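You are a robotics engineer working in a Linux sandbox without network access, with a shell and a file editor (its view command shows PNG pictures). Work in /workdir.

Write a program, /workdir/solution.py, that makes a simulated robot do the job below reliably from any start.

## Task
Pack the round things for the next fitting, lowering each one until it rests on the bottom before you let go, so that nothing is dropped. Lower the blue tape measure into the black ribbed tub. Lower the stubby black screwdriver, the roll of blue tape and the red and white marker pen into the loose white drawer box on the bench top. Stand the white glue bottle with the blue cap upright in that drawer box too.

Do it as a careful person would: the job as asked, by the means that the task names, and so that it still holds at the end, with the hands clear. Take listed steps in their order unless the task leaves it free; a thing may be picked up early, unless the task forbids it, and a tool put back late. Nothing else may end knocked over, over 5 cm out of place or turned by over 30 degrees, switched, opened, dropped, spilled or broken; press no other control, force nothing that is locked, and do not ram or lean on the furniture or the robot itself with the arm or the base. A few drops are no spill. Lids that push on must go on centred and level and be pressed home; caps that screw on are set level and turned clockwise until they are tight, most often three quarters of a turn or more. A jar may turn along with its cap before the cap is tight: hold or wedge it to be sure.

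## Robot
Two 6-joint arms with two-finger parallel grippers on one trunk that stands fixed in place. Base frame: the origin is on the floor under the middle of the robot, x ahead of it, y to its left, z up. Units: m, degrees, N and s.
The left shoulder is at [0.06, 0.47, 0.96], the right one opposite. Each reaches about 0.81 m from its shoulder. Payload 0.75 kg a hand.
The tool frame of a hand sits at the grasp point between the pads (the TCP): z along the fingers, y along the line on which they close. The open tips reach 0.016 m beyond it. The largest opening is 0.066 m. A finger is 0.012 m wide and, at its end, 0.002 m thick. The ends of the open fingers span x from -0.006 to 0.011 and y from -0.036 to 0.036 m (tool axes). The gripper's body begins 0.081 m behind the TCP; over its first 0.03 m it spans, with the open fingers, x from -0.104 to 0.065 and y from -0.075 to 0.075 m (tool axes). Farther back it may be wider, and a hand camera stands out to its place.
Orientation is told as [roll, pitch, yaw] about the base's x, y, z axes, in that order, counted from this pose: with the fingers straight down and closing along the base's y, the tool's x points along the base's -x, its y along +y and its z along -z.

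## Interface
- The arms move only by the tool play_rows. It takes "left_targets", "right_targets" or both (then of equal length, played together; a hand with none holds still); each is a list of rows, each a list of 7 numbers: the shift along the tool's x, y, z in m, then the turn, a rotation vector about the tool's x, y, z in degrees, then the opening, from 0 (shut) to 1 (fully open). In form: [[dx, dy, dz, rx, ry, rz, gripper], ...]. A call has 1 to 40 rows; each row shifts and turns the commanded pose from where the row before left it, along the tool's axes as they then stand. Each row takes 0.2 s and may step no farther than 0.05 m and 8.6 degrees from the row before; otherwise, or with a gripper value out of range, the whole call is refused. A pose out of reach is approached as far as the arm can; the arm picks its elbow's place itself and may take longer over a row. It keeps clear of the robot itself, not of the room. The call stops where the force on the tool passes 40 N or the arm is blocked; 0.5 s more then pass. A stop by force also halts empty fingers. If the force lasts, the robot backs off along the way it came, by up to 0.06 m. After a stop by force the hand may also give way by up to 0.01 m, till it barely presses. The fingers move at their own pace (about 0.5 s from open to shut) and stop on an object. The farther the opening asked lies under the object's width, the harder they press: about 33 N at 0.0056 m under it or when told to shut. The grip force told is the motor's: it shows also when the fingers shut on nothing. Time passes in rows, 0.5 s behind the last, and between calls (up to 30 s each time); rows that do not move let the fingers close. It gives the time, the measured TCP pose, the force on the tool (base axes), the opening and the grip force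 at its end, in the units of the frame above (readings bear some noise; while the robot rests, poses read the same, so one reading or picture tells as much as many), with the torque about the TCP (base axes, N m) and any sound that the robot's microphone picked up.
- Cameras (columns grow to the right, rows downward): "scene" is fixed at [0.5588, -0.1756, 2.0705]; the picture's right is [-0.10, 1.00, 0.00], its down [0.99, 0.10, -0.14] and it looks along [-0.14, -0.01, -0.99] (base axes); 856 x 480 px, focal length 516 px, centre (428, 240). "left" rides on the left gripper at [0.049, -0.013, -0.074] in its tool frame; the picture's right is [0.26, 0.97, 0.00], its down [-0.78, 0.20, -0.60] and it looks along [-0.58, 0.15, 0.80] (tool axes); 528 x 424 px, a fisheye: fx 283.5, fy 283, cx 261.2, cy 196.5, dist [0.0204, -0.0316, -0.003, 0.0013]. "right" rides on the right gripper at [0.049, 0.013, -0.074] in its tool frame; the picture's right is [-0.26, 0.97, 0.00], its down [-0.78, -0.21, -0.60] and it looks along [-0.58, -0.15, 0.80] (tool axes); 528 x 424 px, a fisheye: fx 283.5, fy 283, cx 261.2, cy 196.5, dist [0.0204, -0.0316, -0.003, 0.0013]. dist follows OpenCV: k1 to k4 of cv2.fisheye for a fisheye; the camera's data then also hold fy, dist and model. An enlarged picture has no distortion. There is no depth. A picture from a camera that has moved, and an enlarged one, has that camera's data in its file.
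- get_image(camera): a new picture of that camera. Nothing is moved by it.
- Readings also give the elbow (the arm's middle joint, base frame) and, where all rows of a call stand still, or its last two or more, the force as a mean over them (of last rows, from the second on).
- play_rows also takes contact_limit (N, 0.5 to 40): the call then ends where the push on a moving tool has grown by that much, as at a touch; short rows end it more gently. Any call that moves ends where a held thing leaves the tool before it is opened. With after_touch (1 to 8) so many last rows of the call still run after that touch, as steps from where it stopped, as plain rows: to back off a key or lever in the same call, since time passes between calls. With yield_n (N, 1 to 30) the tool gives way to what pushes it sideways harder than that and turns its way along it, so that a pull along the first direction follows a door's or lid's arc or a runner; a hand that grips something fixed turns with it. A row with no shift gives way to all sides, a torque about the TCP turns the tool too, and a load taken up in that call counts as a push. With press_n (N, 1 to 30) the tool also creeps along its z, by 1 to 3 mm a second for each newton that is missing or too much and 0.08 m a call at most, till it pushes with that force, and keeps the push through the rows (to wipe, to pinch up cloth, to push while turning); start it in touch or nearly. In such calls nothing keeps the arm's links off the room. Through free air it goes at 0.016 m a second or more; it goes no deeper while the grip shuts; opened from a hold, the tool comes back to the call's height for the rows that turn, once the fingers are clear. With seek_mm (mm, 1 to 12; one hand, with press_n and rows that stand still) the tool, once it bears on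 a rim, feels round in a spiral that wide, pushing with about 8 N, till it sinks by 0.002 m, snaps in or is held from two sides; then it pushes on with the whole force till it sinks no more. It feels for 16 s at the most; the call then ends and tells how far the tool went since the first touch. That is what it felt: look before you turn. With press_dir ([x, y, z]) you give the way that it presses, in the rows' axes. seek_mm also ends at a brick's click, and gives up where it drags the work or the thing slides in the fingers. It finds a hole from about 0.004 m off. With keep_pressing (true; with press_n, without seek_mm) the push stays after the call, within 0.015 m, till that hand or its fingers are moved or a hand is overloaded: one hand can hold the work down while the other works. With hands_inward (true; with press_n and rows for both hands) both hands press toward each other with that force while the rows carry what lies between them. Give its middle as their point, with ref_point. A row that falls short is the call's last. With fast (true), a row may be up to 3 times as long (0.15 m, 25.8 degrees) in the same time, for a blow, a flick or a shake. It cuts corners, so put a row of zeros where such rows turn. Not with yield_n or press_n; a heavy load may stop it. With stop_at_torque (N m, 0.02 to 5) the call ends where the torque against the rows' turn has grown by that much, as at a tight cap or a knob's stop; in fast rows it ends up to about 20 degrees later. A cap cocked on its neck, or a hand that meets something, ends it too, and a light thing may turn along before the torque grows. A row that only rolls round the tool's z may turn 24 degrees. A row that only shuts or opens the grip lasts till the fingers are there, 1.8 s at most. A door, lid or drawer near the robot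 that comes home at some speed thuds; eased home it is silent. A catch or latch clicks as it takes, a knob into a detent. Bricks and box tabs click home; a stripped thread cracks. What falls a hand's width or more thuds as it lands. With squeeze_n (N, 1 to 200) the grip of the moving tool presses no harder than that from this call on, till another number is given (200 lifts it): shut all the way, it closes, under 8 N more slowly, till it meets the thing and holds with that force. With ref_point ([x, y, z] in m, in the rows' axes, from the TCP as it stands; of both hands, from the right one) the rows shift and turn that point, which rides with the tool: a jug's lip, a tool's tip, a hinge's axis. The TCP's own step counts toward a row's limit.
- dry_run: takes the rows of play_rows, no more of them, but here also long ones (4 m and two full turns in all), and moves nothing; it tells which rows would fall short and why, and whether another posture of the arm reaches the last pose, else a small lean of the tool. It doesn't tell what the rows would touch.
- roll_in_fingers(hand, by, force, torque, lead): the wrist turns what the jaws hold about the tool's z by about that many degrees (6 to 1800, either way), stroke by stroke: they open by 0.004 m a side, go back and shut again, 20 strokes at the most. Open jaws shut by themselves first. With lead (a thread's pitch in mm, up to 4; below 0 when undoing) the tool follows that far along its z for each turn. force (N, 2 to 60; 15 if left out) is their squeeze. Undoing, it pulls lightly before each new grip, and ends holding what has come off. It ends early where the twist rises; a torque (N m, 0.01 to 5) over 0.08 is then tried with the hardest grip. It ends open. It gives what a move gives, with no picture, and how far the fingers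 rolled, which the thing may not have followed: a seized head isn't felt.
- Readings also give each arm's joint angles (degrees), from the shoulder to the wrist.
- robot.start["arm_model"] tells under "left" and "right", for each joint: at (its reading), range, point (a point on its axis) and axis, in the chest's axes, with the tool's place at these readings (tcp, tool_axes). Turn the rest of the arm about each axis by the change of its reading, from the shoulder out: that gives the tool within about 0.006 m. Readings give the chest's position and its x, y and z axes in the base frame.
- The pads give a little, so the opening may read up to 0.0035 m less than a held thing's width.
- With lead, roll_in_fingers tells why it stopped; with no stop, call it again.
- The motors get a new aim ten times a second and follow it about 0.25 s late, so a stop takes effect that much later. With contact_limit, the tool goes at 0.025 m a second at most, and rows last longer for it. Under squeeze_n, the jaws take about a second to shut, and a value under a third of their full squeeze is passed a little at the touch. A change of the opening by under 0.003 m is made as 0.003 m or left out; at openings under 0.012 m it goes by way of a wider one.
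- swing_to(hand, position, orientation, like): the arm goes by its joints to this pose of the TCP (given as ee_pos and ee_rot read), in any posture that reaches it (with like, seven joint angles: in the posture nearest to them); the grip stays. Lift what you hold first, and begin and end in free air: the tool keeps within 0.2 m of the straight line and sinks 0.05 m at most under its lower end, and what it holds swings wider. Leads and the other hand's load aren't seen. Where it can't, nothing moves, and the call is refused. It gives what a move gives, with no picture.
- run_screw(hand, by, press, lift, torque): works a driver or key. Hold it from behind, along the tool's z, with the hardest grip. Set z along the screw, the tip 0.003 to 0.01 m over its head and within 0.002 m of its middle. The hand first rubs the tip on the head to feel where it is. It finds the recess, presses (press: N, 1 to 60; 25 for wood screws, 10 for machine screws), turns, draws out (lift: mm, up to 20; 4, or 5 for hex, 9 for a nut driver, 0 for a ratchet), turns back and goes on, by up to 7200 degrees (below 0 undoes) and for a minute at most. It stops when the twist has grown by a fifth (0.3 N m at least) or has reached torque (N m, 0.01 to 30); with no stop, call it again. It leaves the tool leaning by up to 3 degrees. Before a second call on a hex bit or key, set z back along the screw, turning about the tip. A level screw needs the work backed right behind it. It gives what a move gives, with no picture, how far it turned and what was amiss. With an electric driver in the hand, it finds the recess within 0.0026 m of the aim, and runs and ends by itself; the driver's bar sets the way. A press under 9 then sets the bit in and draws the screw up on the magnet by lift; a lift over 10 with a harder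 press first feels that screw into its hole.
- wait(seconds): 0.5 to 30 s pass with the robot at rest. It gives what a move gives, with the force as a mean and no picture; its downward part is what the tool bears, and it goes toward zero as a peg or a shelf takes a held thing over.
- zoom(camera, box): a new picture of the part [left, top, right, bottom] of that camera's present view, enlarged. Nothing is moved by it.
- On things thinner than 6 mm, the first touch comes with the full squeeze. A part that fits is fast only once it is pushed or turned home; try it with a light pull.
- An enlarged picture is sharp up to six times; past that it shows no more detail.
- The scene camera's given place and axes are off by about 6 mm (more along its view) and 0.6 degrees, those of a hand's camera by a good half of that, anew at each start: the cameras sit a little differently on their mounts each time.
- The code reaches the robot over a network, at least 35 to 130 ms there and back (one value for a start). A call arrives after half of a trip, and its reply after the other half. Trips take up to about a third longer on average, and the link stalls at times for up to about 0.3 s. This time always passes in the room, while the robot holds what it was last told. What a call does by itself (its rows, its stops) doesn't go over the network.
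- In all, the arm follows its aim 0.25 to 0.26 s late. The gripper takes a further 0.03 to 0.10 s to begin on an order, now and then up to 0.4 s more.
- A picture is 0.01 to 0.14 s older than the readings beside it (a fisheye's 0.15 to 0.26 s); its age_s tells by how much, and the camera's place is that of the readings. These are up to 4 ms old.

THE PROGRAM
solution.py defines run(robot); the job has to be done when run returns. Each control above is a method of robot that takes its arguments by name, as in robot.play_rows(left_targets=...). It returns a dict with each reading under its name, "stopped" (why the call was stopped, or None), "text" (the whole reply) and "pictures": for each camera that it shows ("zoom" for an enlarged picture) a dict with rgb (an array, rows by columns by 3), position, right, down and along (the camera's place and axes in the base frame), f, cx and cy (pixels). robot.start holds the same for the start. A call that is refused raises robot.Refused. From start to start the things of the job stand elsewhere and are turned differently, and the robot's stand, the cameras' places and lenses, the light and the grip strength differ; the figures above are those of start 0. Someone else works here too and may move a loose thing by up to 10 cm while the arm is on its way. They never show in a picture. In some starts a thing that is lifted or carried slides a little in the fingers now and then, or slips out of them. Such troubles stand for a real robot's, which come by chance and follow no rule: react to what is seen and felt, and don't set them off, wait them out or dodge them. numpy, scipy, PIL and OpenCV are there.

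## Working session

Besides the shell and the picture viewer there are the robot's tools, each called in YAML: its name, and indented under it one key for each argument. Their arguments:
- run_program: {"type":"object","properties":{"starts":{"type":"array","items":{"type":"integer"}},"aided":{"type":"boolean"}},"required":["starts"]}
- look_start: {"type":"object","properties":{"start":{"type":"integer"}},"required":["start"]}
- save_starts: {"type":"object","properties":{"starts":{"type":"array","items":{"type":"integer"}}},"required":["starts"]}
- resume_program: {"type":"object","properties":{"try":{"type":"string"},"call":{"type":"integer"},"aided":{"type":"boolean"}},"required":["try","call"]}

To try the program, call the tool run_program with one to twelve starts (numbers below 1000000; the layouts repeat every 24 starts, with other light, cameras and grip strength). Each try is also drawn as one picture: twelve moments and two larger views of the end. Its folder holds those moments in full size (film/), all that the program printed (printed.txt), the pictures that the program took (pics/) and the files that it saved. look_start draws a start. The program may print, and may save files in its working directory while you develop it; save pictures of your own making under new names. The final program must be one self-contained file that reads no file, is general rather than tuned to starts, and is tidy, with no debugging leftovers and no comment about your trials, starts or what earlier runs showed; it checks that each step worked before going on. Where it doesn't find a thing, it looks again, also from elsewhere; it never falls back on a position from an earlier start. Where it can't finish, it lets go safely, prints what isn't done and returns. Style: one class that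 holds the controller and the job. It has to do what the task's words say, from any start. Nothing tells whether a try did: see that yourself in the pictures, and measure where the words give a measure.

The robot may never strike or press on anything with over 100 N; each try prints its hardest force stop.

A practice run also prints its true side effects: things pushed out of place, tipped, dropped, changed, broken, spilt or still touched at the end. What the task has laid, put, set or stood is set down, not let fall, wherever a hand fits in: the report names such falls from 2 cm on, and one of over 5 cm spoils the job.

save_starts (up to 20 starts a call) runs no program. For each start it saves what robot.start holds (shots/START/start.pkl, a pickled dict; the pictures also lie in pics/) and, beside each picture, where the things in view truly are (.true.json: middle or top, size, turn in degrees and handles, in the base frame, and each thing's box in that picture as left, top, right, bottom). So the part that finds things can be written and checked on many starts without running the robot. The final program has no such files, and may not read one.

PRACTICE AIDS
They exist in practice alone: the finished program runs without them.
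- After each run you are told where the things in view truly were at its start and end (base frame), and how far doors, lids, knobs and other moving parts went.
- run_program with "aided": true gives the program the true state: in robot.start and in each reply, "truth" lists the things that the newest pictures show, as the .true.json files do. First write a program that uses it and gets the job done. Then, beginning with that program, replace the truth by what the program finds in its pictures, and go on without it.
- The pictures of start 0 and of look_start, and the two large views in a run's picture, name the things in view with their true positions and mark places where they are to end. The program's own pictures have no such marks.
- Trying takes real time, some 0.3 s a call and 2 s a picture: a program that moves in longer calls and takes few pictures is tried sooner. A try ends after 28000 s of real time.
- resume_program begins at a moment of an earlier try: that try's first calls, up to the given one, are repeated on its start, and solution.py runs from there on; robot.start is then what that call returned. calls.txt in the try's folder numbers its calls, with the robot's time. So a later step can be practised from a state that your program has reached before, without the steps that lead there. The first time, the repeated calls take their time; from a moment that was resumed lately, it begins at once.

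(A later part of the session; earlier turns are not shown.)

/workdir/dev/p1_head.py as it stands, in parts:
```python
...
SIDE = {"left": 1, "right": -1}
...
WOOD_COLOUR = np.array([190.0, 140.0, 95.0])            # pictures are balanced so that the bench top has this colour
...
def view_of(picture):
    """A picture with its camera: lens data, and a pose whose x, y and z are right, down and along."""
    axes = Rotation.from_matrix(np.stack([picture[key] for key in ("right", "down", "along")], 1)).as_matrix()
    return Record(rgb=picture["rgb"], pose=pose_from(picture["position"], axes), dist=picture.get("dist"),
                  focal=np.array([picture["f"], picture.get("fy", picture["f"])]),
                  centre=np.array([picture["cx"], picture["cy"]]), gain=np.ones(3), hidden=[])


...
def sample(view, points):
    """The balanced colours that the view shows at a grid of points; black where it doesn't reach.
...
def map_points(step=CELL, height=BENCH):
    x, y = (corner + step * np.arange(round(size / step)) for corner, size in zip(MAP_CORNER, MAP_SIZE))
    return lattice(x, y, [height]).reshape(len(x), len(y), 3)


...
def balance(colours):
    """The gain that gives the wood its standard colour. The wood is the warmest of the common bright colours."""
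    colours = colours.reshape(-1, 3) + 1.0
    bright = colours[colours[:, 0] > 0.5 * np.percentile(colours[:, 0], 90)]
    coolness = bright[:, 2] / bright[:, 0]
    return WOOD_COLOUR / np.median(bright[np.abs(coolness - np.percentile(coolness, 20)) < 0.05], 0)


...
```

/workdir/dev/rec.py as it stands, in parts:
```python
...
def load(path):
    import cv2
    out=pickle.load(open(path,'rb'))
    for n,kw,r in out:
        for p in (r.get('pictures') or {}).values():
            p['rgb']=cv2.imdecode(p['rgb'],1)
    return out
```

View /workdir/viz/q10.png

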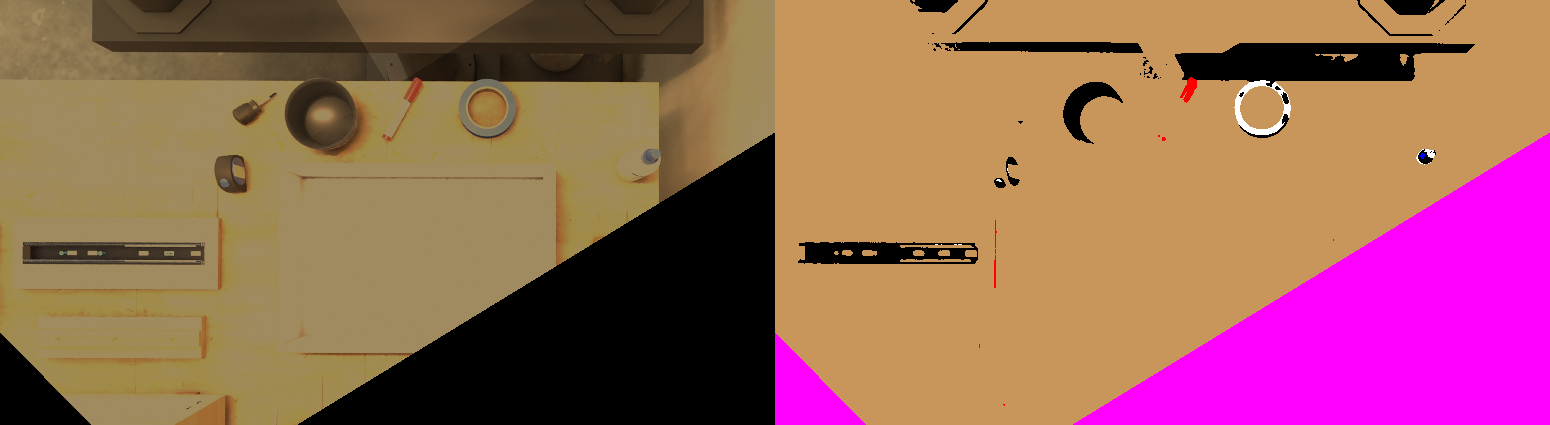

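```bash
cd /workdir/dev; cat > q11.py <<'E'
from off import *
tried={int(d.split('start')[1]) for d in os.listdir('/workdir/runs') if 'start' in d and d.split('start')[1].isdigit()}
rows=[]
for d in sorted(os.listdir('/workdir/shots'),key=lambda s:int(s) if s.isdigit() else -1):
    if not d.isdigit(): continue
    st=pickle.load(open(f'/workdir/shots/{d}/start.pkl','rb'))
    v=view_of(st['pictures']['scene']); w=WOOD_COLOUR/balance(sample(v,map_points(0.005)[20:120]))
    hs=[WOOD_COLOUR/balance(st['pictures'][h]['rgb']) for h in SIDE]
    rows.append((int(d),w,*hs))
print(len(rows))
f=lambda r,k:(r[0],'T' if r[0] in tried else '',r[k].round().astype(int).tolist())
print('scene bright',[f(r,1) for r in sorted(rows,key=lambda r:-r[1][1])[:10]])
print('scene dark',[f(r,1) for r in sorted(rows,key=lambda r:r[1][1])[:5]])
print('scene cool',[f(r,1) for r in sorted(rows,key=lambda r:-r[1][2]/r[1][0])[:5]])
print('scene warm',[f(r,1) for r in sorted(rows,key=lambda r:r[1][2]/r[1][0])[:5]])
for k in (2,3):
    print('hand bright',[f(r,k) for r in sorted(rows,key=lambda r:-r[k][1])[:5]])
    print('hand dark',[f(r,k) for r in sorted(rows,key=lambda r:r[k][1])[:5]])
print(sorted(t for t in tried if 100<=t<400))
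E
python q11.py; cat build.sh; cat sm.sh
```

```text
300
scene bright [(179, 'T', [300, 257, 250]), (109, '', [246, 189, 135]), (168, '', [245, 185, 134]), (111, '', [243, 183, 132]), (253, '', [234, 182, 133]), (27, '', [231, 180, 132]), (207, '', [222, 179, 135]), (18, 'T', [233, 177, 127]), (105, '', [231, 176, 136]), (238, '', [223, 176, 134])]
scene dark [(154, '', [104, 79, 55]), (247, '', [118, 93, 69]), (180, '', [134, 102, 77]), (242, '', [149, 108, 74]), (352, '', [146, 110, 82])]
scene cool [(179, 'T', [300, 257, 250]), (262, '', [177, 157, 124]), (162, '', [190, 154, 120]), (345, '', [158, 129, 99]), (267, '', [180, 146, 111])]
scene warm [(23, 'T', [204, 139, 91]), (223, '', [207, 142, 97]), (20, 'T', [193, 137, 91]), (130, '', [192, 135, 93]), (212, '', [175, 126, 85])]
hand bright [(313, '', [256, 213, 152]), (168, '', [255, 198, 146]), (348, '', [237, 196, 147]), (253, '', [253, 193, 140]), (273, '', [255, 192, 133])]
hand dark [(10, 'T', [140, 104, 74]), (127, '', [138, 107, 86]), (100, '', [155, 108, 72]), (274, '', [146, 109, 76]), (124, '', [150, 112, 81])]
hand bright [(18, 'T', [256, 214, 167]), (318, '', [255, 212, 150]), (162, '', [255, 207, 162]), (354, '', [247, 195, 145]), (168, '', [238, 187, 142])]
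hand dark [(127, '', [133, 101, 75]), (304, '', [147, 112, 79]), (341, '', [147, 113, 82]), (319, '', [150, 114, 84]), (11, 'T', [150, 115, 85])]
[179, 192]
#!/bin/bash
cd /workdir/dev; cat p1_head.py p2_vision.py p3_rest.py $1 > ../solution.py; python -m py_compile ../solution.py
#!/bin/bash
# summary of a batch: troubles, widths, touch-down heights
for d in $(ls -d /workdir/runs/$1_start* | sort -t t -k3 -V); do
python - $d <<'P'
import sys,re
d=sys.argv[1]; o=d.split('start')[-1]+':'
for l in open(d+'/notes.txt'):
    if ' plan ' in l and 'held' not in l and '!!' not in l: o+=' |'+re.search(r'plan (.*?) (left|right)',l)[1][:6:5]+('>b' if ' bench ' in l else '')
    elif 'picked' in l: o+=' w%.1f'%(float(l.split()[3])*1e3)
    elif 'rests' in l: o+=' z'+re.search(r'rests \[(.*?)\]',l)[1].split()[2]
    elif '!!' in l and not re.search('!! (descend|check_scene|lower_until)',l): o+=' '+l.strip().replace(' !!','')[:130]
print(o)
P
done
```

```bash
cd /workdir/dev; ./build.sh tail_dev.py
```

```text
(no output)
```

run_program:
  starts: [109,168,111,154,247,262,162,223,313,318,127,253]

```text
start 109: the program ran to its end; ended at 361 s after 210 calls; force stops 0; side effects: none; picture: runs/037_start109/film.png
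truly, at the start (base frame, m): tape measure middle [0.4, -0.387, 0.853], turned 15.0 degrees; ribbed tub middle [0.33, -0.15, 0.855], turned -90.0 degrees; stubby screwdriver middle [0.362, -0.284, 0.836], turned -89.0 degrees; drawer box middle [0.634, 0.036, 0.87], turned 100.0 degrees; masking tape middle [0.327, 0.248, 0.832], turned -169.0 degrees; marker pen middle [0.33, 0.076, 0.829], turned -91.0 degrees; glue bottle middle [0.4, 0.491, 0.902], turned -140.0 degrees; glue bottle cap middle [0.4, 0.491, 0.976], turned -140.0 degrees
truly, at the end (base frame, m): tape measure middle [0.33, -0.147, 0.857], turned 8.0 degrees; ribbed tub middle [0.33, -0.15, 0.855], turned -90.0 degrees; stubby screwdriver middle [0.602, -0.112, 0.844], turned -165.0 degrees; drawer box middle [0.634, 0.036, 0.87], turned 100.0 degrees; masking tape middle [0.588, 0.055, 0.84], turned 159.0 degrees; marker pen middle [0.582, 0.152, 0.837], turned 1.0 degrees; glue bottle middle [0.65, 0.213, 0.91], turned 131.0 degrees
truly, parts that move: right release lever of the drawer box slides from 0 (shut) to 4 (open) mm: -0 at the start, -0 to -0 on the way, -0 at the end; first runner screw slides from 0 (shut) to 12 (open) mm: 0 at the start, 0 to 0 on the way, 0 at the end; second runner screw slides from 0 (shut) to 12 (open) mm: 0 at the start, 0 to 0 on the way, 0 at the end; left release lever of the drawer box slides from 0 (shut) to 4 (open) mm: -0 at the start, -0 to -0 on the way, -0 at the end; third runner screw slides from 0 (shut) to 12 (open) mm: 0 at the start, 0 to 0 on the way, 0 at the end; drill chuck turns from 0 (shut) to 360 (open) degrees: 0 at the start, 0 to 0 on the way, 0 at the end; drill battery release button turns from 0 (shut) to 12 (open) degrees: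 -0 at the start, -0 to -0 on the way, -0 at the end; drill trigger slides from 0 (shut) to 8 (open) mm: -0 at the start, -0 to -0 on the way, -0 at the end

start 168: the program ran to its end; ended at 363 s after 210 calls; force stops 0; side effects: none; picture: runs/037_start168/film.png
truly, at the start (base frame, m): tape measure middle [0.579, -0.294, 0.853], turned 94.0 degrees; ribbed tub middle [0.382, -0.168, 0.855], turned -4.0 degrees; stubby screwdriver middle [0.455, -0.418, 0.836], turned 84.0 degrees; drawer box middle [0.65, 0.05, 0.87], turned -90.0 degrees; masking tape middle [0.359, 0.338, 0.832], turned -177.0 degrees; marker pen middle [0.352, 0.017, 0.829], turned -22.0 degrees; glue bottle middle [0.523, 0.384, 0.902], turned -99.0 degrees; glue bottle cap middle [0.523, 0.384, 0.976], turned -99.0 degrees
truly, at the end (base frame, m): tape measure middle [0.378, -0.167, 0.857], turned 150.0 degrees; ribbed tub middle [0.382, -0.168, 0.855], turned -4.0 degrees; stubby screwdriver middle [0.638, -0.056, 0.844], turned 31.0 degrees; drawer box middle [0.65, 0.05, 0.87], turned -90.0 degrees; masking tape middle [0.608, 0.059, 0.84], turned -120.0 degrees; marker pen middle [0.62, 0.166, 0.837], turned -15.0 degrees; glue bottle middle [0.651, 0.228, 0.91], turned -134.0 degrees
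truly, parts that move: left release lever of the drawer box slides from 0 (shut) to 4 (open) mm: -0 at the start, -0 to -0 on the way, -0 at the end; first runner screw slides from 0 (shut) to 12 (open) mm: 0 at the start, 0 to 0 on the way, 0 at the end; right release lever of the drawer box slides from 0 (shut) to 4 (open) mm: -0 at the start, -0 to -0 on the way, -0 at the end; drill chuck turns from 0 (shut) to 360 (open) degrees: 0 at the start, 0 to 0 on the way, 0 at the end; drill battery release button turns from 0 (shut) to 12 (open) degrees: -0 at the start, -0 to -0 on the way, -0 at the end; second runner screw slides from 0 (shut) to 12 (open) mm: 0 at the start, 0 to 0 on the way, 0 at the end; third runner screw slides from 0 (shut) to 12 (open) mm: 0 at the start, 0 to 0 on the way, 0 at the end; first nail slides from 0 (shut) to 14 (open) mm: 0 at the start, 0 to 0 on the way, 0 at the end

start 111: the program ran to its end; ended at 380 s after 211 calls; force stops 0; side effects: none; picture: runs/037_start111/film.png
truly, at the start (base frame, m): tape measure middle [0.537, -0.266, 0.853], turned 139.0 degrees; ribbed tub middle [0.308, -0.164, 0.855], turned -164.0 degrees; stubby screwdriver middle [0.309, -0.326, 0.836], turned -59.0 degrees; drawer box middle [0.6, 0.05, 0.87], turned -90.0 degrees; masking tape middle [0.313, 0.209, 0.832], turned -169.0 degrees; marker pen middle [0.294, 0.012, 0.829], turned -42.0 degrees; glue bottle middle [0.41, 0.391, 0.902], turned -92.0 degrees; glue bottle cap middle [0.41, 0.391, 0.976], turned -92.0 degrees
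truly, at the end (base frame, m): tape measure middle [0.302, -0.163, 0.857], turned 0.0 degrees; ribbed tub middle [0.308, -0.164, 0.855], turned -164.0 degrees; stubby screwdriver middle [0.538, -0.081, 0.844], turned -163.0 degrees; drawer box middle [0.6, 0.05, 0.87], turned -90.0 degrees; masking tape middle [0.548, 0.06, 0.84], turned 144.0 degrees; marker pen middle [0.556, 0.168, 0.837], turned -30.0 degrees; glue bottle middle [0.589, 0.23, 0.91], turned -138.0 degrees
truly, parts that move: left release lever of the drawer box slides from 0 (shut) to 4 (open) mm: -0 at the start, -0 to -0 on the way, -0 at the end; first runner screw slides from 0 (shut) to 12 (open) mm: 0 at the start, 0 to 0 on the way, 0 at the end; second runner screw slides from 0 (shut) to 12 (open) mm: 0 at the start, 0 to 0 on the way, 0 at the end; right release lever of the drawer box slides from 0 (shut) to 4 (open) mm: -0 at the start, -0 to -0 on the way, -0 at the end; drill battery release button turns from 0 (shut) to 12 (open) degrees: -0 at the start, -0 to -0 on the way, -0 at the end; first nail slides from 0 (shut) to 14 (open) mm: 0 at the start, 0 to 0 on the way, 0 at the end

start 154: the program ran to its end; ended at 435 s after 215 calls; force stops 0; side effects: none; picture: runs/037_start154/film.png
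truly, at the start (base frame, m): tape measure middle [0.415, -0.214, 0.853], turned -125.0 degrees; ribbed tub middle [0.259, -0.051, 0.855], turned 80.0 degrees; stubby screwdriver middle [0.219, -0.241, 0.836], turned 87.0 degrees; drawer box middle [0.55, 0.1, 0.87], turned -90.0 degrees; masking tape middle [0.251, 0.252, 0.832], turned -85.0 degrees; marker pen middle [0.243, 0.106, 0.829], turned -73.0 degrees; glue bottle middle [0.276, 0.439, 0.902], turned -72.0 degrees; glue bottle cap middle [0.276, 0.439, 0.976], turned -72.0 degrees
truly, at the end (base frame, m): tape measure middle [0.259, -0.05, 0.857], turned 166.0 degrees; ribbed tub middle [0.259, -0.051, 0.855], turned 80.0 degrees; stubby screwdriver middle [0.495, -0.051, 0.844], turned -89.0 degrees; drawer box middle [0.55, 0.1, 0.87], turned -90.0 degrees; masking tape middle [0.478, 0.122, 0.84], turned -99.0 degrees; marker pen middle [0.506, 0.24, 0.837], turned -45.0 degrees; glue bottle middle [0.598, 0.256, 0.91], turned -152.0 degrees
truly, parts that move: first runner screw slides from 0 (shut) to 12 (open) mm: 0 at the start, 0 to 0 on the way, 0 at the end; second runner screw slides from 0 (shut) to 12 (open) mm: 0 at the start, 0 to 0 on the way, 0 at the end; third runner screw slides from 0 (shut) to 12 (open) mm: 0 at the start, 0 to 0 on the way, 0 at the end; right release lever of the drawer box slides from 0 (shut) to 4 (open) mm: -0 at the start, -0 to -0 on the way, -0 at the end; first nail slides from 0 (shut) to 14 (open) mm: 0 at the start, 0 to 0 on the way, 0 at the end; drill chuck turns from 0 (shut) to 360 (open) degrees: 0 at the start, 0 to 0 on the way, 0 at the end; drill battery release button turns from 0 (shut) to 12 (open) degrees: -0 at the start, -0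 to -0 on the way, -0 at the end; drill trigger slides from 0 (shut) to 8 (open) mm: -0 at the start, -0 to -0 on the way, -0 at the end
Trouble: the screwdriver can't be reached

start 247: the program ran to its end; ended at 399 s after 225 calls; force stops 0; side effects: none; picture: runs/037_start247/film.png
truly, at the start (base frame, m): tape measure middle [0.399, -0.281, 0.853], turned 170.0 degrees; ribbed tub middle [0.304, -0.166, 0.855], turned -174.0 degrees; stubby screwdriver middle [0.444, -0.376, 0.836], turned -168.0 degrees; drawer box middle [0.6, 0.05, 0.87], turned -90.0 degrees; masking tape middle [0.324, 0.349, 0.832], turned -141.0 degrees; marker pen middle [0.311, 0.002, 0.829], turned 118.0 degrees; glue bottle middle [0.498, 0.436, 0.902], turned -17.0 degrees; glue bottle cap middle [0.498, 0.436, 0.976], turned -17.0 degrees
truly, at the end (base frame, m): tape measure middle [0.304, -0.165, 0.857], turned 150.0 degrees; ribbed tub middle [0.304, -0.166, 0.855], turned -174.0 degrees; stubby screwdriver middle [0.517, -0.118, 0.844], turned -134.0 degrees; drawer box middle [0.6, 0.05, 0.87], turned -90.0 degrees; masking tape middle [0.546, 0.058, 0.84], turned -88.0 degrees; marker pen middle [0.556, 0.169, 0.837], turned 150.0 degrees; glue bottle middle [0.588, 0.23, 0.91], turned -27.0 degrees
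truly, parts that move: left release lever of the drawer box slides from 0 (shut) to 4 (open) mm: -0 at the start, -0 to -0 on the way, -0 at the end; first runner screw slides from 0 (shut) to 12 (open) mm: 0 at the start, 0 to 0 on the way, 0 at the end; second runner screw slides from 0 (shut) to 12 (open) mm: 0 at the start, 0 to 0 on the way, 0 at the end; right release lever of the drawer box slides from 0 (shut) to 4 (open) mm: -0 at the start, -0 to -0 on the way, -0 at the end; third runner screw slides from 0 (shut) to 12 (open) mm: 0 at the start, 0 to 0 on the way, 0 at the end; drill chuck turns from 0 (shut) to 360 (open) degrees: 0 at the start, 0 to 0 on the way, 0 at the end; drill battery release button turns from 0 (shut) to 12 (open) degrees: -0 at the start, -0 to -0 on the way, -0 at the end; drill trigger slides from 0 (shut) to 8 (open) mm: -0 at the start, -0 to -0 on the way, -0 at the end
Trouble: the screwdriver is no longer where it was

start 262: the program ran to its end; ended at 470 s after 249 calls; force stops 0; side effects: none; picture: runs/037_start262/film.png
truly, at the start (base frame, m): tape measure middle [0.514, -0.221, 0.853], turned 4.0 degrees; ribbed tub middle [0.285, -0.111, 0.855], turned -100.0 degrees; stubby screwdriver middle [0.31, -0.256, 0.836], turned 106.0 degrees; drawer box middle [0.557, 0.122, 0.87], turned 90.0 degrees; masking tape middle [0.278, 0.363, 0.832], turned 159.0 degrees; marker pen middle [0.323, 0.061, 0.829], turned 61.0 degrees; glue bottle middle [0.358, 0.541, 0.902], turned 3.0 degrees; glue bottle cap middle [0.358, 0.541, 0.976], turned 3.0 degrees
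truly, at the end (base frame, m): tape measure middle [0.294, -0.107, 0.857], turned 1.0 degrees; ribbed tub middle [0.285, -0.111, 0.855], turned -100.0 degrees; stubby screwdriver middle [0.476, 0.239, 0.844], turned 165.0 degrees; drawer box middle [0.557, 0.122, 0.87], turned 90.0 degrees; masking tape middle [0.605, 0.273, 0.84], turned -139.0 degrees; marker pen middle [0.5, 0.105, 0.837], turned -91.0 degrees; glue bottle middle [0.571, 0.158, 0.91], turned -27.0 degrees
truly, parts that move: first runner screw slides from 0 (shut) to 12 (open) mm: 0 at the start, 0 to 0 on the way, 0 at the end; second runner screw slides from 0 (shut) to 12 (open) mm: 0 at the start, 0 to 0 on the way, 0 at the end; first nail slides from 0 (shut) to 14 (open) mm: 0 at the start, 0 to 0 on the way, 0 at the end; left release lever of the drawer box slides from 0 (shut) to 4 (open) mm: -0 at the start, -0 to -0 on the way, -0 at the end; drill chuck turns from 0 (shut) to 360 (open) degrees: 0 at the start, 0 to 0 on the way, 0 at the end; drill battery release button turns from 0 (shut) to 12 (open) degrees: -0 at the start, -0 to -0 on the way, -0 at the end; drill trigger slides from 0 (shut) to 8 (open) mm: -0 at the start, -0 to -0 on the way, -0 at the end; direction switch slides from 0 (shut) to 8 (open) mm: 0 at the start, 0 to 0 on the way, 0 at the end

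start 162: the program ran to its end; ended at 418 s after 248 calls; force stops 0; side effects: none; picture: runs/037_start162/film.png
truly, at the start (base frame, m): tape measure middle [0.543, -0.228, 0.853], turned -16.0 degrees; ribbed tub middle [0.369, -0.074, 0.855], turned -108.0 degrees; stubby screwdriver middle [0.344, -0.328, 0.836], turned -100.0 degrees; drawer box middle [0.65, 0.1, 0.87], turned -90.0 degrees; masking tape middle [0.38, 0.239, 0.832], turned 79.0 degrees; marker pen middle [0.359, 0.143, 0.829], turned -178.0 degrees; glue bottle middle [0.428, 0.411, 0.902], turned -14.0 degrees; glue bottle cap middle [0.428, 0.411, 0.976], turned -14.0 degrees; side panel middle [0.645, -0.5, 0.835], turned -90.0 degrees
truly, at the end (base frame, m): tape measure middle [0.365, -0.074, 0.857], turned 15.0 degrees; ribbed tub middle [0.369, -0.074, 0.855], turned -108.0 degrees; stubby screwdriver middle [0.7, 0.197, 0.844], turned -12.0 degrees; drawer box middle [0.65, 0.1, 0.87], turned -90.0 degrees; masking tape middle [0.606, 0.123, 0.84], turned 61.0 degrees; marker pen middle [0.653, 0.257, 0.837], turned -164.0 degrees; glue bottle middle [0.543, 0.28, 0.91], turned -10.0 degrees
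truly, parts that move: first runner screw slides from 0 (shut) to 12 (open) mm: 0 at the start, 0 to 0 on the way, 0 at the end; second runner screw slides from 0 (shut) to 12 (open) mm: 0 at the start, 0 to 0 on the way, 0 at the end; third runner screw slides from 0 (shut) to 12 (open) mm: 0 at the start, 0 to 0 on the way, 0 at the end; right release lever of the drawer box slides from 0 (shut) to 4 (open) mm: -0 at the start, -0 to -0 on the way, -0 at the end; drill chuck turns from 0 (shut) to 360 (open) degrees: 0 at the start, 0 to 0 on the way, 0 at the end; first nail slides from 0 (shut) to 14 (open) mm: 0 at the start, 0 to 0 on the way, 0 at the end

start 223: the program ran to its end; ended at 387 s after 225 calls; force stops 0; side effects: none; picture: runs/037_start223/film.png
truly, at the start (base frame, m): tape measure middle [0.399, -0.281, 0.853], turned 170.0 degrees; ribbed tub middle [0.304, -0.166, 0.855], turned -174.0 degrees; stubby screwdriver middle [0.444, -0.376, 0.836], turned -168.0 degrees; drawer box middle [0.6, 0.05, 0.87], turned -90.0 degrees; masking tape middle [0.324, 0.349, 0.832], turned -141.0 degrees; marker pen middle [0.311, 0.002, 0.829], turned 118.0 degrees; glue bottle middle [0.498, 0.436, 0.902], turned -17.0 degrees; glue bottle cap middle [0.498, 0.436, 0.976], turned -17.0 degrees
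truly, at the end (base frame, m): tape measure middle [0.306, -0.166, 0.857], turned 153.0 degrees; ribbed tub middle [0.304, -0.166, 0.855], turned -174.0 degrees; stubby screwdriver middle [0.528, -0.105, 0.844], turned 92.0 degrees; drawer box middle [0.6, 0.05, 0.87], turned -90.0 degrees; masking tape middle [0.545, 0.058, 0.84], turned -88.0 degrees; marker pen middle [0.612, 0.182, 0.837], turned -179.0 degrees; glue bottle middle [0.507, 0.229, 0.91], turned -26.0 degrees
truly, parts that move: left release lever of the drawer box slides from 0 (shut) to 4 (open) mm: -0 at the start, -0 to -0 on the way, -0 at the end; first runner screw slides from 0 (shut) to 12 (open) mm: 0 at the start, 0 to 0 on the way, 0 at the end; second runner screw slides from 0 (shut) to 12 (open) mm: 0 at the start, 0 to 0 on the way, 0 at the end; third runner screw slides from 0 (shut) to 12 (open) mm: 0 at the start, 0 to 0 on the way, 0 at the end; right release lever of the drawer box slides from 0 (shut) to 4 (open) mm: -0 at the start, -0 to -0 on the way, -0 at the end; first nail slides from 0 (shut) to 14 (open) mm: 0 at the start, 0 to 0 on the way, 0 at the end; drill chuck turns from 0 (shut) to 360 (open) degrees: 0 at the start, 0 to 0 on the way, 0 at the end; drill battery release button turns from 0 (shut) to 12 (open) degrees: -0 at the start, -0 to -0 on the way, -0 at the end
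Trouble: the marker is no longer where it was

start 313: the program ran to its end; ended at 362 s after 211 calls; force stops 0; side effects: none; picture: runs/037_start313/film.png
truly, at the start (base frame, m): tape measure middle [0.421, -0.33, 0.853], turned -83.0 degrees; ribbed tub middle [0.33, -0.143, 0.855], turned 0.0 degrees; stubby screwdriver middle [0.288, -0.34, 0.836], turned 156.0 degrees; drawer box middle [0.643, 0.033, 0.87], turned 85.0 degrees; masking tape middle [0.332, 0.332, 0.832], turned -27.0 degrees; marker pen middle [0.354, 0.061, 0.829], turned 35.0 degrees; glue bottle middle [0.404, 0.479, 0.902], turned -146.0 degrees; glue bottle cap middle [0.404, 0.479, 0.976], turned -146.0 degrees
truly, at the end (base frame, m): tape measure middle [0.327, -0.141, 0.857], turned 15.0 degrees; ribbed tub middle [0.33, -0.143, 0.855], turned 0.0 degrees; stubby screwdriver middle [0.585, -0.084, 0.844], turned -161.0 degrees; drawer box middle [0.643, 0.033, 0.87], turned 85.0 degrees; masking tape middle [0.605, 0.06, 0.84], turned 47.0 degrees; marker pen middle [0.625, 0.166, 0.837], turned -15.0 degrees; glue bottle middle [0.639, 0.227, 0.91], turned 155.0 degrees
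truly, parts that move: right release lever of the drawer box slides from 0 (shut) to 4 (open) mm: -0 at the start, -0 to -0 on the way, -0 at the end; first runner screw slides from 0 (shut) to 12 (open) mm: 0 at the start, 0 to 0 on the way, 0 at the end; second runner screw slides from 0 (shut) to 12 (open) mm: 0 at the start, 0 to 0 on the way, 0 at the end; left release lever of the drawer box slides from 0 (shut) to 4 (open) mm: -0 at the start, -0 to -0 on the way, -0 at the end; third runner screw slides from 0 (shut) to 12 (open) mm: 0 at the start, 0 to 0 on the way, 0 at the end; drill chuck turns from 0 (shut) to 360 (open) degrees: 0 at the start, 0 to 0 on the way, 0 at the end; drill battery release button turns from 0 (shut) to 12 (open) degrees: -0 at the start, -0 to -0 on the way, -0 at the end; drill trigger slides from 0 (shut) to 8 (open) mm: -0 at the start, -0 to -0 on the way, -0 at the end

start 318: the program ran to its end; ended at 480 s after 253 calls; force stops 0; side effects: none; picture: runs/037_start318/film.png
truly, at the start (base frame, m): tape measure middle [0.348, -0.174, 0.853], turned 159.0 degrees; ribbed tub middle [0.322, -0.018, 0.855], turned -161.0 degrees; stubby screwdriver middle [0.454, -0.279, 0.836], turned -176.0 degrees; drawer box middle [0.615, 0.157, 0.87], turned 86.0 degrees; masking tape middle [0.324, 0.343, 0.832], turned 156.0 degrees; marker pen middle [0.296, 0.142, 0.829], turned 45.0 degrees; glue bottle middle [0.457, 0.512, 0.902], turned -49.0 degrees; glue bottle cap middle [0.457, 0.512, 0.976], turned -49.0 degrees; side panel middle [0.595, -0.45, 0.835], turned -90.0 degrees
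truly, at the end (base frame, m): tape measure middle [0.319, -0.016, 0.857], turned -14.0 degrees; ribbed tub middle [0.322, -0.018, 0.855], turned -161.0 degrees; stubby screwdriver middle [0.616, 0.325, 0.844], turned 29.0 degrees; drawer box middle [0.615, 0.157, 0.87], turned 86.0 degrees; masking tape middle [0.547, 0.137, 0.84], turned 72.0 degrees; marker pen middle [0.573, 0.246, 0.837], turned 166.0 degrees; glue bottle middle [0.524, 0.346, 0.91], turned -55.0 degrees
truly, parts that move: first runner screw slides from 0 (shut) to 12 (open) mm: 0 at the start, 0 to 0 on the way, 0 at the end; left release lever of the drawer box slides from 0 (shut) to 4 (open) mm: -0 at the start, -0 to -0 on the way, -0 at the end; second runner screw slides from 0 (shut) to 12 (open) mm: 0 at the start, 0 to 0 on the way, 0 at the end; third runner screw slides from 0 (shut) to 12 (open) mm: 0 at the start, 0 to 0 on the way, 0 at the end; first nail slides from 0 (shut) to 14 (open) mm: 0 at the start, 0 to 0 on the way, 0 at the end; drill chuck turns from 0 (shut) to 360 (open) degrees: 0 at the start, 0 to 0 on the way, 0 at the end; second nail slides from 0 (shut) to 14 (open) mm: 0 at the start, 0 to 0 on the way, 0 at the end; right release lever of the drawer box slides from 0 (shut) to 4 (open) mm: -0 at the start, -0 to -0 on the way, -0 at the end
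Trouble: the screwdriver can't be reached
Trouble: the screwdriver can't be reached

start 127: the program ran to its end; ended at 363 s after 212 calls; force stops 0; side effects: none; picture: runs/037_start127/film.png
truly, at the start (base frame, m): tape measure middle [0.399, -0.281, 0.853], turned 170.0 degrees; ribbed tub middle [0.304, -0.166, 0.855], turned -174.0 degrees; stubby screwdriver middle [0.444, -0.376, 0.836], turned -168.0 degrees; drawer box middle [0.6, 0.05, 0.87], turned -90.0 degrees; masking tape middle [0.324, 0.349, 0.832], turned -141.0 degrees; marker pen middle [0.311, 0.002, 0.829], turned 118.0 degrees; glue bottle middle [0.498, 0.436, 0.902], turned -16.0 degrees; glue bottle cap middle [0.498, 0.436, 0.976], turned -16.0 degrees
truly, at the end (base frame, m): tape measure middle [0.303, -0.168, 0.857], turned 134.0 degrees; ribbed tub middle [0.304, -0.166, 0.855], turned -174.0 degrees; stubby screwdriver middle [0.545, -0.106, 0.844], turned 93.0 degrees; drawer box middle [0.6, 0.05, 0.87], turned -90.0 degrees; masking tape middle [0.545, 0.057, 0.84], turned -87.0 degrees; marker pen middle [0.556, 0.168, 0.837], turned 150.0 degrees; glue bottle middle [0.591, 0.229, 0.91], turned -27.0 degrees
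truly, parts that move: left release lever of the drawer box slides from 0 (shut) to 4 (open) mm: -0 at the start, -0 to -0 on the way, -0 at the end; first runner screw slides from 0 (shut) to 12 (open) mm: 0 at the start, 0 to 0 on the way, 0 at the end; second runner screw slides from 0 (shut) to 12 (open) mm: 0 at the start, 0 to 0 on the way, 0 at the end; right release lever of the drawer box slides from 0 (shut) to 4 (open) mm: -0 at the start, -0 to -0 on the way, -0 at the end; first nail slides from 0 (shut) to 14 (open) mm: 0 at the start, 0 to 0 on the way, 0 at the end; third runner screw slides from 0 (shut) to 12 (open) mm: 0 at the start, 0 to 0 on the way, 0 at the end; drill chuck turns from 0 (shut) to 360 (open) degrees: 0 at the start, 0 to 0 on the way, 0 at the end; drill battery release button turns from 0 (shut) to 12 (open) degrees: -0 at the start, -0 to -0 on the way, -0 at the end

start 253: the program ran to its end; ended at 398 s after 226 calls; force stops 1, the hardest at 40 N; side effects: none; picture: runs/037_start253/film.png
truly, at the start (base frame, m): tape measure middle [0.4, -0.387, 0.853], turned 15.0 degrees; ribbed tub middle [0.33, -0.15, 0.855], turned -90.0 degrees; stubby screwdriver middle [0.362, -0.284, 0.836], turned -89.0 degrees; drawer box middle [0.634, 0.036, 0.87], turned 100.0 degrees; masking tape middle [0.327, 0.248, 0.832], turned -169.0 degrees; marker pen middle [0.33, 0.076, 0.829], turned -91.0 degrees; glue bottle middle [0.4, 0.491, 0.902], turned -140.0 degrees; glue bottle cap middle [0.4, 0.491, 0.976], turned -140.0 degrees
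truly, at the end (base frame, m): tape measure middle [0.332, -0.149, 0.857], turned 0.0 degrees; ribbed tub middle [0.33, -0.15, 0.855], turned -90.0 degrees; stubby screwdriver middle [0.602, -0.115, 0.844], turned -165.0 degrees; drawer box middle [0.634, 0.036, 0.87], turned 100.0 degrees; masking tape middle [0.588, 0.06, 0.84], turned -76.0 degrees; marker pen middle [0.553, 0.166, 0.837], turned 0.0 degrees; glue bottle middle [0.651, 0.222, 0.91], turned 144.0 degrees
truly, parts that move: right release lever of the drawer box slides from 0 (shut) to 4 (open) mm: -0 at the start, -0 to -0 on the way, -0 at the end; first runner screw slides from 0 (shut) to 12 (open) mm: 0 at the start, 0 to 0 on the way, 0 at the end; second runner screw slides from 0 (shut) to 12 (open) mm: 0 at the start, 0 to 0 on the way, 0 at the end; left release lever of the drawer box slides from 0 (shut) to 4 (open) mm: -0 at the start, -0 to -0 on the way, -0 at the end; drill chuck turns from 0 (shut) to 360 (open) degrees: 0 at the start, 0 to 0 on the way, 0 at the end; drill trigger slides from 0 (shut) to 8 (open) mm: -0 at the start, -0 to -0 on the way, -0 at the end; drill battery release button turns from 0 (shut) to 12 (open) degrees: -0 at the start, -0 to -0 on the way, -0 at the end; direction switch slides from 0 (shut) to 8 (open) mm: 0 at the start, 0 to 0 on the way, 0 at the end
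Trouble: stopped in row 4 (left hand): the force on the tool passed its limit at 40 N (the readings are from after the stop); the commanded pose is now the measured one
```

```bash
cd /workdir/dev; ./sm.sh 037; echo; cat ../runs/037_start253/notes.txt | cut -c1-220; cat tail_dev.py; cat mk.py; cat lg.py
```

```text
109: |tm w33.4 z-1.6 |sd w34.6 z-1.4 |tr w18.1 z-1.8 |mr w15.7 z-2.4 |gb w27.7 z0.5
111: |tm w31.7 z-4.5 |sd w34.0 z-1.4 |tr w17.5 z0.8 |mr w15.5 z0.1 |gb w27.5 z0.4
127: |tm w31.5 z-1.1 |sd w33.3 z3.4 |tr w17.8 z-2.2 |mr w15.4 z-2.6 |gb w27.3 z-3.1
154: |tm w31.5 z0.3 [68 120s] plan the screwdriver can't be reached |sd w5.3 z-0.2 |tr w16.8 z-0.9 |mr w15.4 z-1. |gb w27.6 z-0.5
162: |tm w31.7 z-3.8 |sd>b w33.8 z0.3 |sd w33.4 z-0.2 |tr w17.9 z0.4 |mr w18.9 z-0.1 |gb w27.5 z-0.8
168: |tm w31.7 z-3. |sd w33.8 z-1. |tr w16.4 z-0.5 |mr w15.6 z-2.4 |gb w27.6 z0.1
223: |tm w31.9 z-0.9 |sd w34.1 z-1.9 |tr w18.0 z-2.1 |mr [148 266s] pick_up the marker is no longer where it was |mr w18.9 z-1.4 |gb w27.3 z-1.8
247: |tm w31.5 z-1.9 |sd [75 142s] pick_up the screwdriver is no longer where it was |sd w34.6 z0.2 |tr w17.9 z-2.5 |mr w15.6 z-0.4 |gb w27.4 z-2.7
253: |tm w31.5 z-2.2 |sd w34.6 z-1.6 |tr [112 204s] pick_up stopped in row 4 (left hand): the force on the tool passed its limit at 40 N (the readings are from after the s |tr w18.2 z-0.7 |mr w15.6 z-2.8 |gb w27.6 z-1.3 [110] STOP stopped in row 4 (left hand): the force on the tool passed its limit at 40 N (the readings are from after the stop); th
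262: |tm w31.9 z-4.5 |sd>b w34.7 z-4.2 |sd w34.0 z-1.7 |tr w17.5 z0.6 |mr w15.4 z-0.9 |gb w27.6 z-0.3
313: |tm w31.5 z-0.9 |sd w34.0 z-2.7 |tr w16.5 z-0.9 |mr w15.5 z-1.9 |gb w27.5 z-1.2
318: |tm w31.7 z-0.9 [67 114s] plan the screwdriver can't be reached [71 114s] plan the screwdriver can't be reached |tr w16.0 z-0.2 |mr w15.4 z-0.4 |sd>b w35.5 z2.8 |sd w33.9 z-2.2 |gb w27.8 z-1.5

[9 10s] survey {'box': 0.0, 'tape r': 0.94, 'marker': 0.84, 'tape m': 0.78, 'screwd': 0.75, 'glue b': 0.72, 'tub': 0.7}
[31 68s] plan tape measure right tub cost 1.1 lean 0 [ 0.391 -0.401  0.867] [ 0.319 -0.161  0.824]
[38 78s] descended [-1.   0.2 -0.9] [-2.5, 0.7, 3.2]
[41 83s] picked 0.0315 31.9
[49 94s] descended [-0.7  0.6 -0.2] [0.4, 2.8, 3.9]
[59 105s] rests [ 1.   0.1 -2.2] [1.1, 1.5, -1.6]
[67 115s] survey {'box': 0.0, 'tape r': 1.03, 'marker': 0.94, 'tub': 0.85, 'glue b': 0.84, 'screwd': 0.83, 'tape m': 0.0}
[67 115s] plan screwdriver right box cost 6.3 lean 40 [ 0.351 -0.271  0.843] [ 0.591 -0.128  0.844]
[75 139s] descended [-0.4 -0.5 -0.3] [-0.4, -0.1, 5.8]
[78 143s] picked 0.0346 32.0
[86 156s] descended [-0.9 -2.  -1.9] [4.9, 3.3, 4.9]
[96 167s] rests [ 0.9  0.7 -1.6] [-0.5, -0.4, -2.4]
[104 178s] survey {'box': 0.0, 'tape r': 1.03, 'marker': 0.94, 'screwd': 0.94, 'tub': 0.85, 'glue b': 0.84, 'tape m': 0.0}
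[104 178s] plan tape roll left box cost 3.0 lean 34 [0.304 0.28  0.844] [0.571 0.051 0.828]
[112 204s] !! descend stopped in row 4 (left hand): the force on the tool passed its limit at 40 N (the readings are from after the stop); the commanded pose is now the measured one
[112 204s] !! pick_up stopped in row 4 (left hand): the force on the tool passed its limit at 40 N (the readings are from after the stop); the commanded pose is now the measured one
[119 211s] survey {'box': 0.0, 'tape r': 0.95, 'screwd': 0.94, 'marker': 0.93, 'tub': 0.85, 'glue b': 0.85, 'tape m': 0.0}
[119 211s] plan tape roll left box cost 3.1 lean 34 [0.376 0.296 0.844] [0.571 0.051 0.828]
[126 234s] descended [0.5 0.  0.2] [3.2, 0.6, 6.4]
[129 238s] picked 0.0182 22.0
[137 251s] descended [ 1.3 -0.5 -0.1] [2.1, -1.6, 3.9]
[147 263s] rests [ 0.3 -0.6 -0.7] [0.1, 0.8, -2.2]
[155 274s] survey {'box': 0.0, 'tape r': 0.99, 'screwd': 0.94, 'marker': 0.94, 'tub': 0.85, 'glue b': 0.84, 'tape m': 0.0}
[155 274s] plan marker left box cost 1.1 lean 14 [0.321 0.061 0.84 ] [0.541 0.155 0.837]
[162 295s] descended [-0.9 -0.1  0. ] [3.2, -1.3, 6.3]
[165 299s] picked 0.0156 33.1
[173 312s] descended [-0.   1.2  0.3] [4.4, -2.0, 4.7]
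[183 324s] rests [ 0.9 -0.8 -2.8] [0.5, -1.9, -1.0]
[191 334s] survey {'box': 0.0, 'tape r': 0.99, 'screwd': 0.94, 'marker': 0.87, 'tub': 0.85, 'glue b': 0.84, 'tape m': 0.0}
[191 334s] plan glue bottle left box cost 0.1 lean 42 [0.388 0.475 0.965] [0.641 0.209 0.828]
[198 355s] descended [ 0.4 -1.1  0.7] [0.7, -2.1, 6.3]
[201 360s] picked 0.0276 20.1
[209 373s] descended [-0.4 -1.3 -0. ] [24.7, -10.8, 0.4]
[219 386s] rests [ 0.2  0.2 -1.3] [-7.9, 3.0, -3.3]
[227 397s] survey {'box': 0.0, 'tape r': 0.99, 'screwd': 0.94, 'marker': 0.88, 'tub': 0.85, 'glue b': 0.77, 'tape m': 0.0}
[110] !! STOP stopped in row 4 (left hand): the force on the tool passed its limit at 40 N (the readings are from after the stop); the commanded pose is now the measured one


def run(robot):
    import sys, traceback, time, copy, pickle
    sys.path.insert(0,'/workdir/dev')
    from rec import Rec
    R=Rec(robot); P=Packer(R); marks=[]; lines=[]
    def note(*a): lines.append(f"[{len(R.log)} {P.reading.get('clock',0):.0f}s] "+' '.join(map(str,a)))
    def mark(kind,*extra):
        marks.append((len(R.log),kind,copy.deepcopy((P.arms,P.things)),np.packbits(P.clutter),P.bench_corner,dict((k,v) for k,v in P.reading.items() if k!='pictures'),extra))
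    def wrap_(name,before=None,after=None):
        f=getattr(P,name)
        def g(*a,**k):
            if before: before(*a,**k)
            try: r=f(*a,**k)
            except RuntimeError as e:
                note('!!',name,e); raise
            if after: after(r,*a,**k)
            return r
        setattr(P,name,g)
    wrap_('survey',lambda *a:mark('survey'),lambda r,*a:note('survey',{n[:6]:round(float(getattr(t,'quality',0)),2) for n,t in P.things.items()}))
    wrap_('check_scene',lambda arm,name:mark('check',arm.hand,name))
    wrap_('plan',None,lambda r,name:note('plan',name,r.arm.hand,r.destination,'cost %.1f'%r.cost,'lean %.0f'%(np.arccos(-r.pick.tool[2,2])/DEG),np.round(r.pick.tool[:3,3],3),np.round(r.pose[:3,3],3)) if hasattr(r.pick,'tool') else note('plan held',name,r.destination))
    wrap_('pick_up',None,lambda r,arm,*a:note('picked',P.reading[arm.hand+'_width'],P.reading[arm.hand+'_grip_force']))
    wrap_('put_down'); wrap_('search',lambda n:note('!! search',n)); wrap_('park'); wrap_('calibrate')
    wrap_('descend',None,lambda r,arm,goal,hs:note('descended',np.round((P.tool(arm)-shift(z=hs[-1])@goal)[:3,3]*1e3,1),P.reading[arm.hand+'_wrist_force']))
    wrap_('set_opening',lambda arm,*a,**k:mark('grip',arm.hand,a))
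    wrap_('lower_until_resting',None,lambda r,arm,goal:note('rests',np.round((P.tool(arm)-goal)[:3,3]*1e3,1),P.reading[arm.hand+'_wrist_force']))
    import os
    if os.path.exists('/workdir/dev/inject.py'): exec(open('/workdir/dev/inject.py').read(),{**globals(),**locals()})
    try: P.run()
    except Exception: traceback.print_exc(file=sys.stdout)
    for i,(n,k,r) in enumerate(R.log):
        if r.get('stopped'): lines.append(f'[{i}] !! STOP '+r['stopped'][:200])
    R.save(); pickle.dump(marks,open('marks.pkl','wb')); open('notes.txt','w').write('\n'.join(lines)+'\n')
"""replay helpers for tail_dev logs"""
from off import *
np.set_printoptions(suppress=True,linewidth=200,precision=3)
class Replay:
    def __init__(s,log): s.log=log; s.start=log[0][2]; s.i=0
    def nxt(s,n,cam=None):
        while not (s.log[s.i][0]==n and (cam is None or s.log[s.i][1].get('camera')==cam)): s.i+=1
        s.i+=1; return s.log[s.i-1][2]
    def zoom(s,**k): return s.nxt('zoom')
    def get_image(s,camera): return s.nxt('get_image',camera)
def opened(run):
    log=load(f'/workdir/runs/{run}/log.pkl'); marks=pickle.load(open(f'/workdir/runs/{run}/marks.pkl','rb'))
    P=Packer(Replay(log)); P.robot.i=0; P.survey()
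    return P,log,marks
def goto(P,m):
    P.robot.i=m[0]; P.arms,P.things=pickle.loads(pickle.dumps(m[2])); P.clutter=np.unpackbits(m[3])[:P.clutter.size].reshape(P.clutter.shape)>0; P.bench_corner=m[4]; P.reading=m[5]
def true_at(log,i):
    t=log[i][2].get('truth'); 
    t=t['things'] if isinstance(t,dict) else t
    return {x['name']:x for x in t or []}
def track(run):
    log=pickle.load(open(f'/workdir/runs/{run}/log.pkl','rb')); last={}
    for i in range(len(log)):
        if not log[i][2].get('pictures'): continue
        for n,x in true_at(log,i).items():
            if n in last and np.linalg.norm(np.subtract(x['centre'],last[n][1]['centre']))>0.004 and x['centre'][2]<0.92 and 'cap' not in n:
                if last[n][1]['centre'][2]<0.92: print(run,last[n][0],i,n,last[n][1]['centre'],last[n][1].get('yaw'),'->',x['centre'],x.get('yaw'),x.get('tilt'))
            last[n]=(i,x)
if __name__=='__main__':
    for r in sys.argv[1:]: track(r)
from off import *
import off
def dump(run,a,b):
    log=load(f'/workdir/runs/{run}/log.pkl'); P=Packer(Record(start=log[0][2]))
    cmd={h:P.arms[h].command for h in SIDE}
    for i,(n,k,r) in enumerate(log):
        if n=='play_rows':
            h='left' if 'left_targets' in k else 'right'; P.reading=r
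            for row in k[h+'_targets']: cmd[h]=cmd[h]@pose_from(row[:3],Rotation.from_rotvec(row[3:6],degrees=True).as_matrix())
            t=P.read_tool(h)
            if a<=i<=b: print(i,h[0],len(k[h+'_targets']),'pos',np.round(t[:3,3]*1e3,1),'cmd-',np.round((cmd[h]-t)[:3,3]*1e3,1),'dq',np.round((inverse(P.arms[h].read,cmd[h])-P.joints(P.arms[h]))/DEG,1),'F',r[h+'_wrist_force'],'w',r[h+'_width'],r['stopped'] or '')
            if r['stopped']: cmd[h]=t
        else:
            if n=='swing_to': cmd[k['hand']]=pose_from(k['position'],Rotation.from_euler('xyz',k['orientation'],degrees=True).as_matrix())@pointing_down()
            if a<=i<=b and n!='zoom': print(i,n,k.get('camera',''))
if __name__=='__main__':
    np.set_printoptions(suppress=True,linewidth=200); dump(sys.argv[1],int(sys.argv[2]),int(sys.argv[3]))
```

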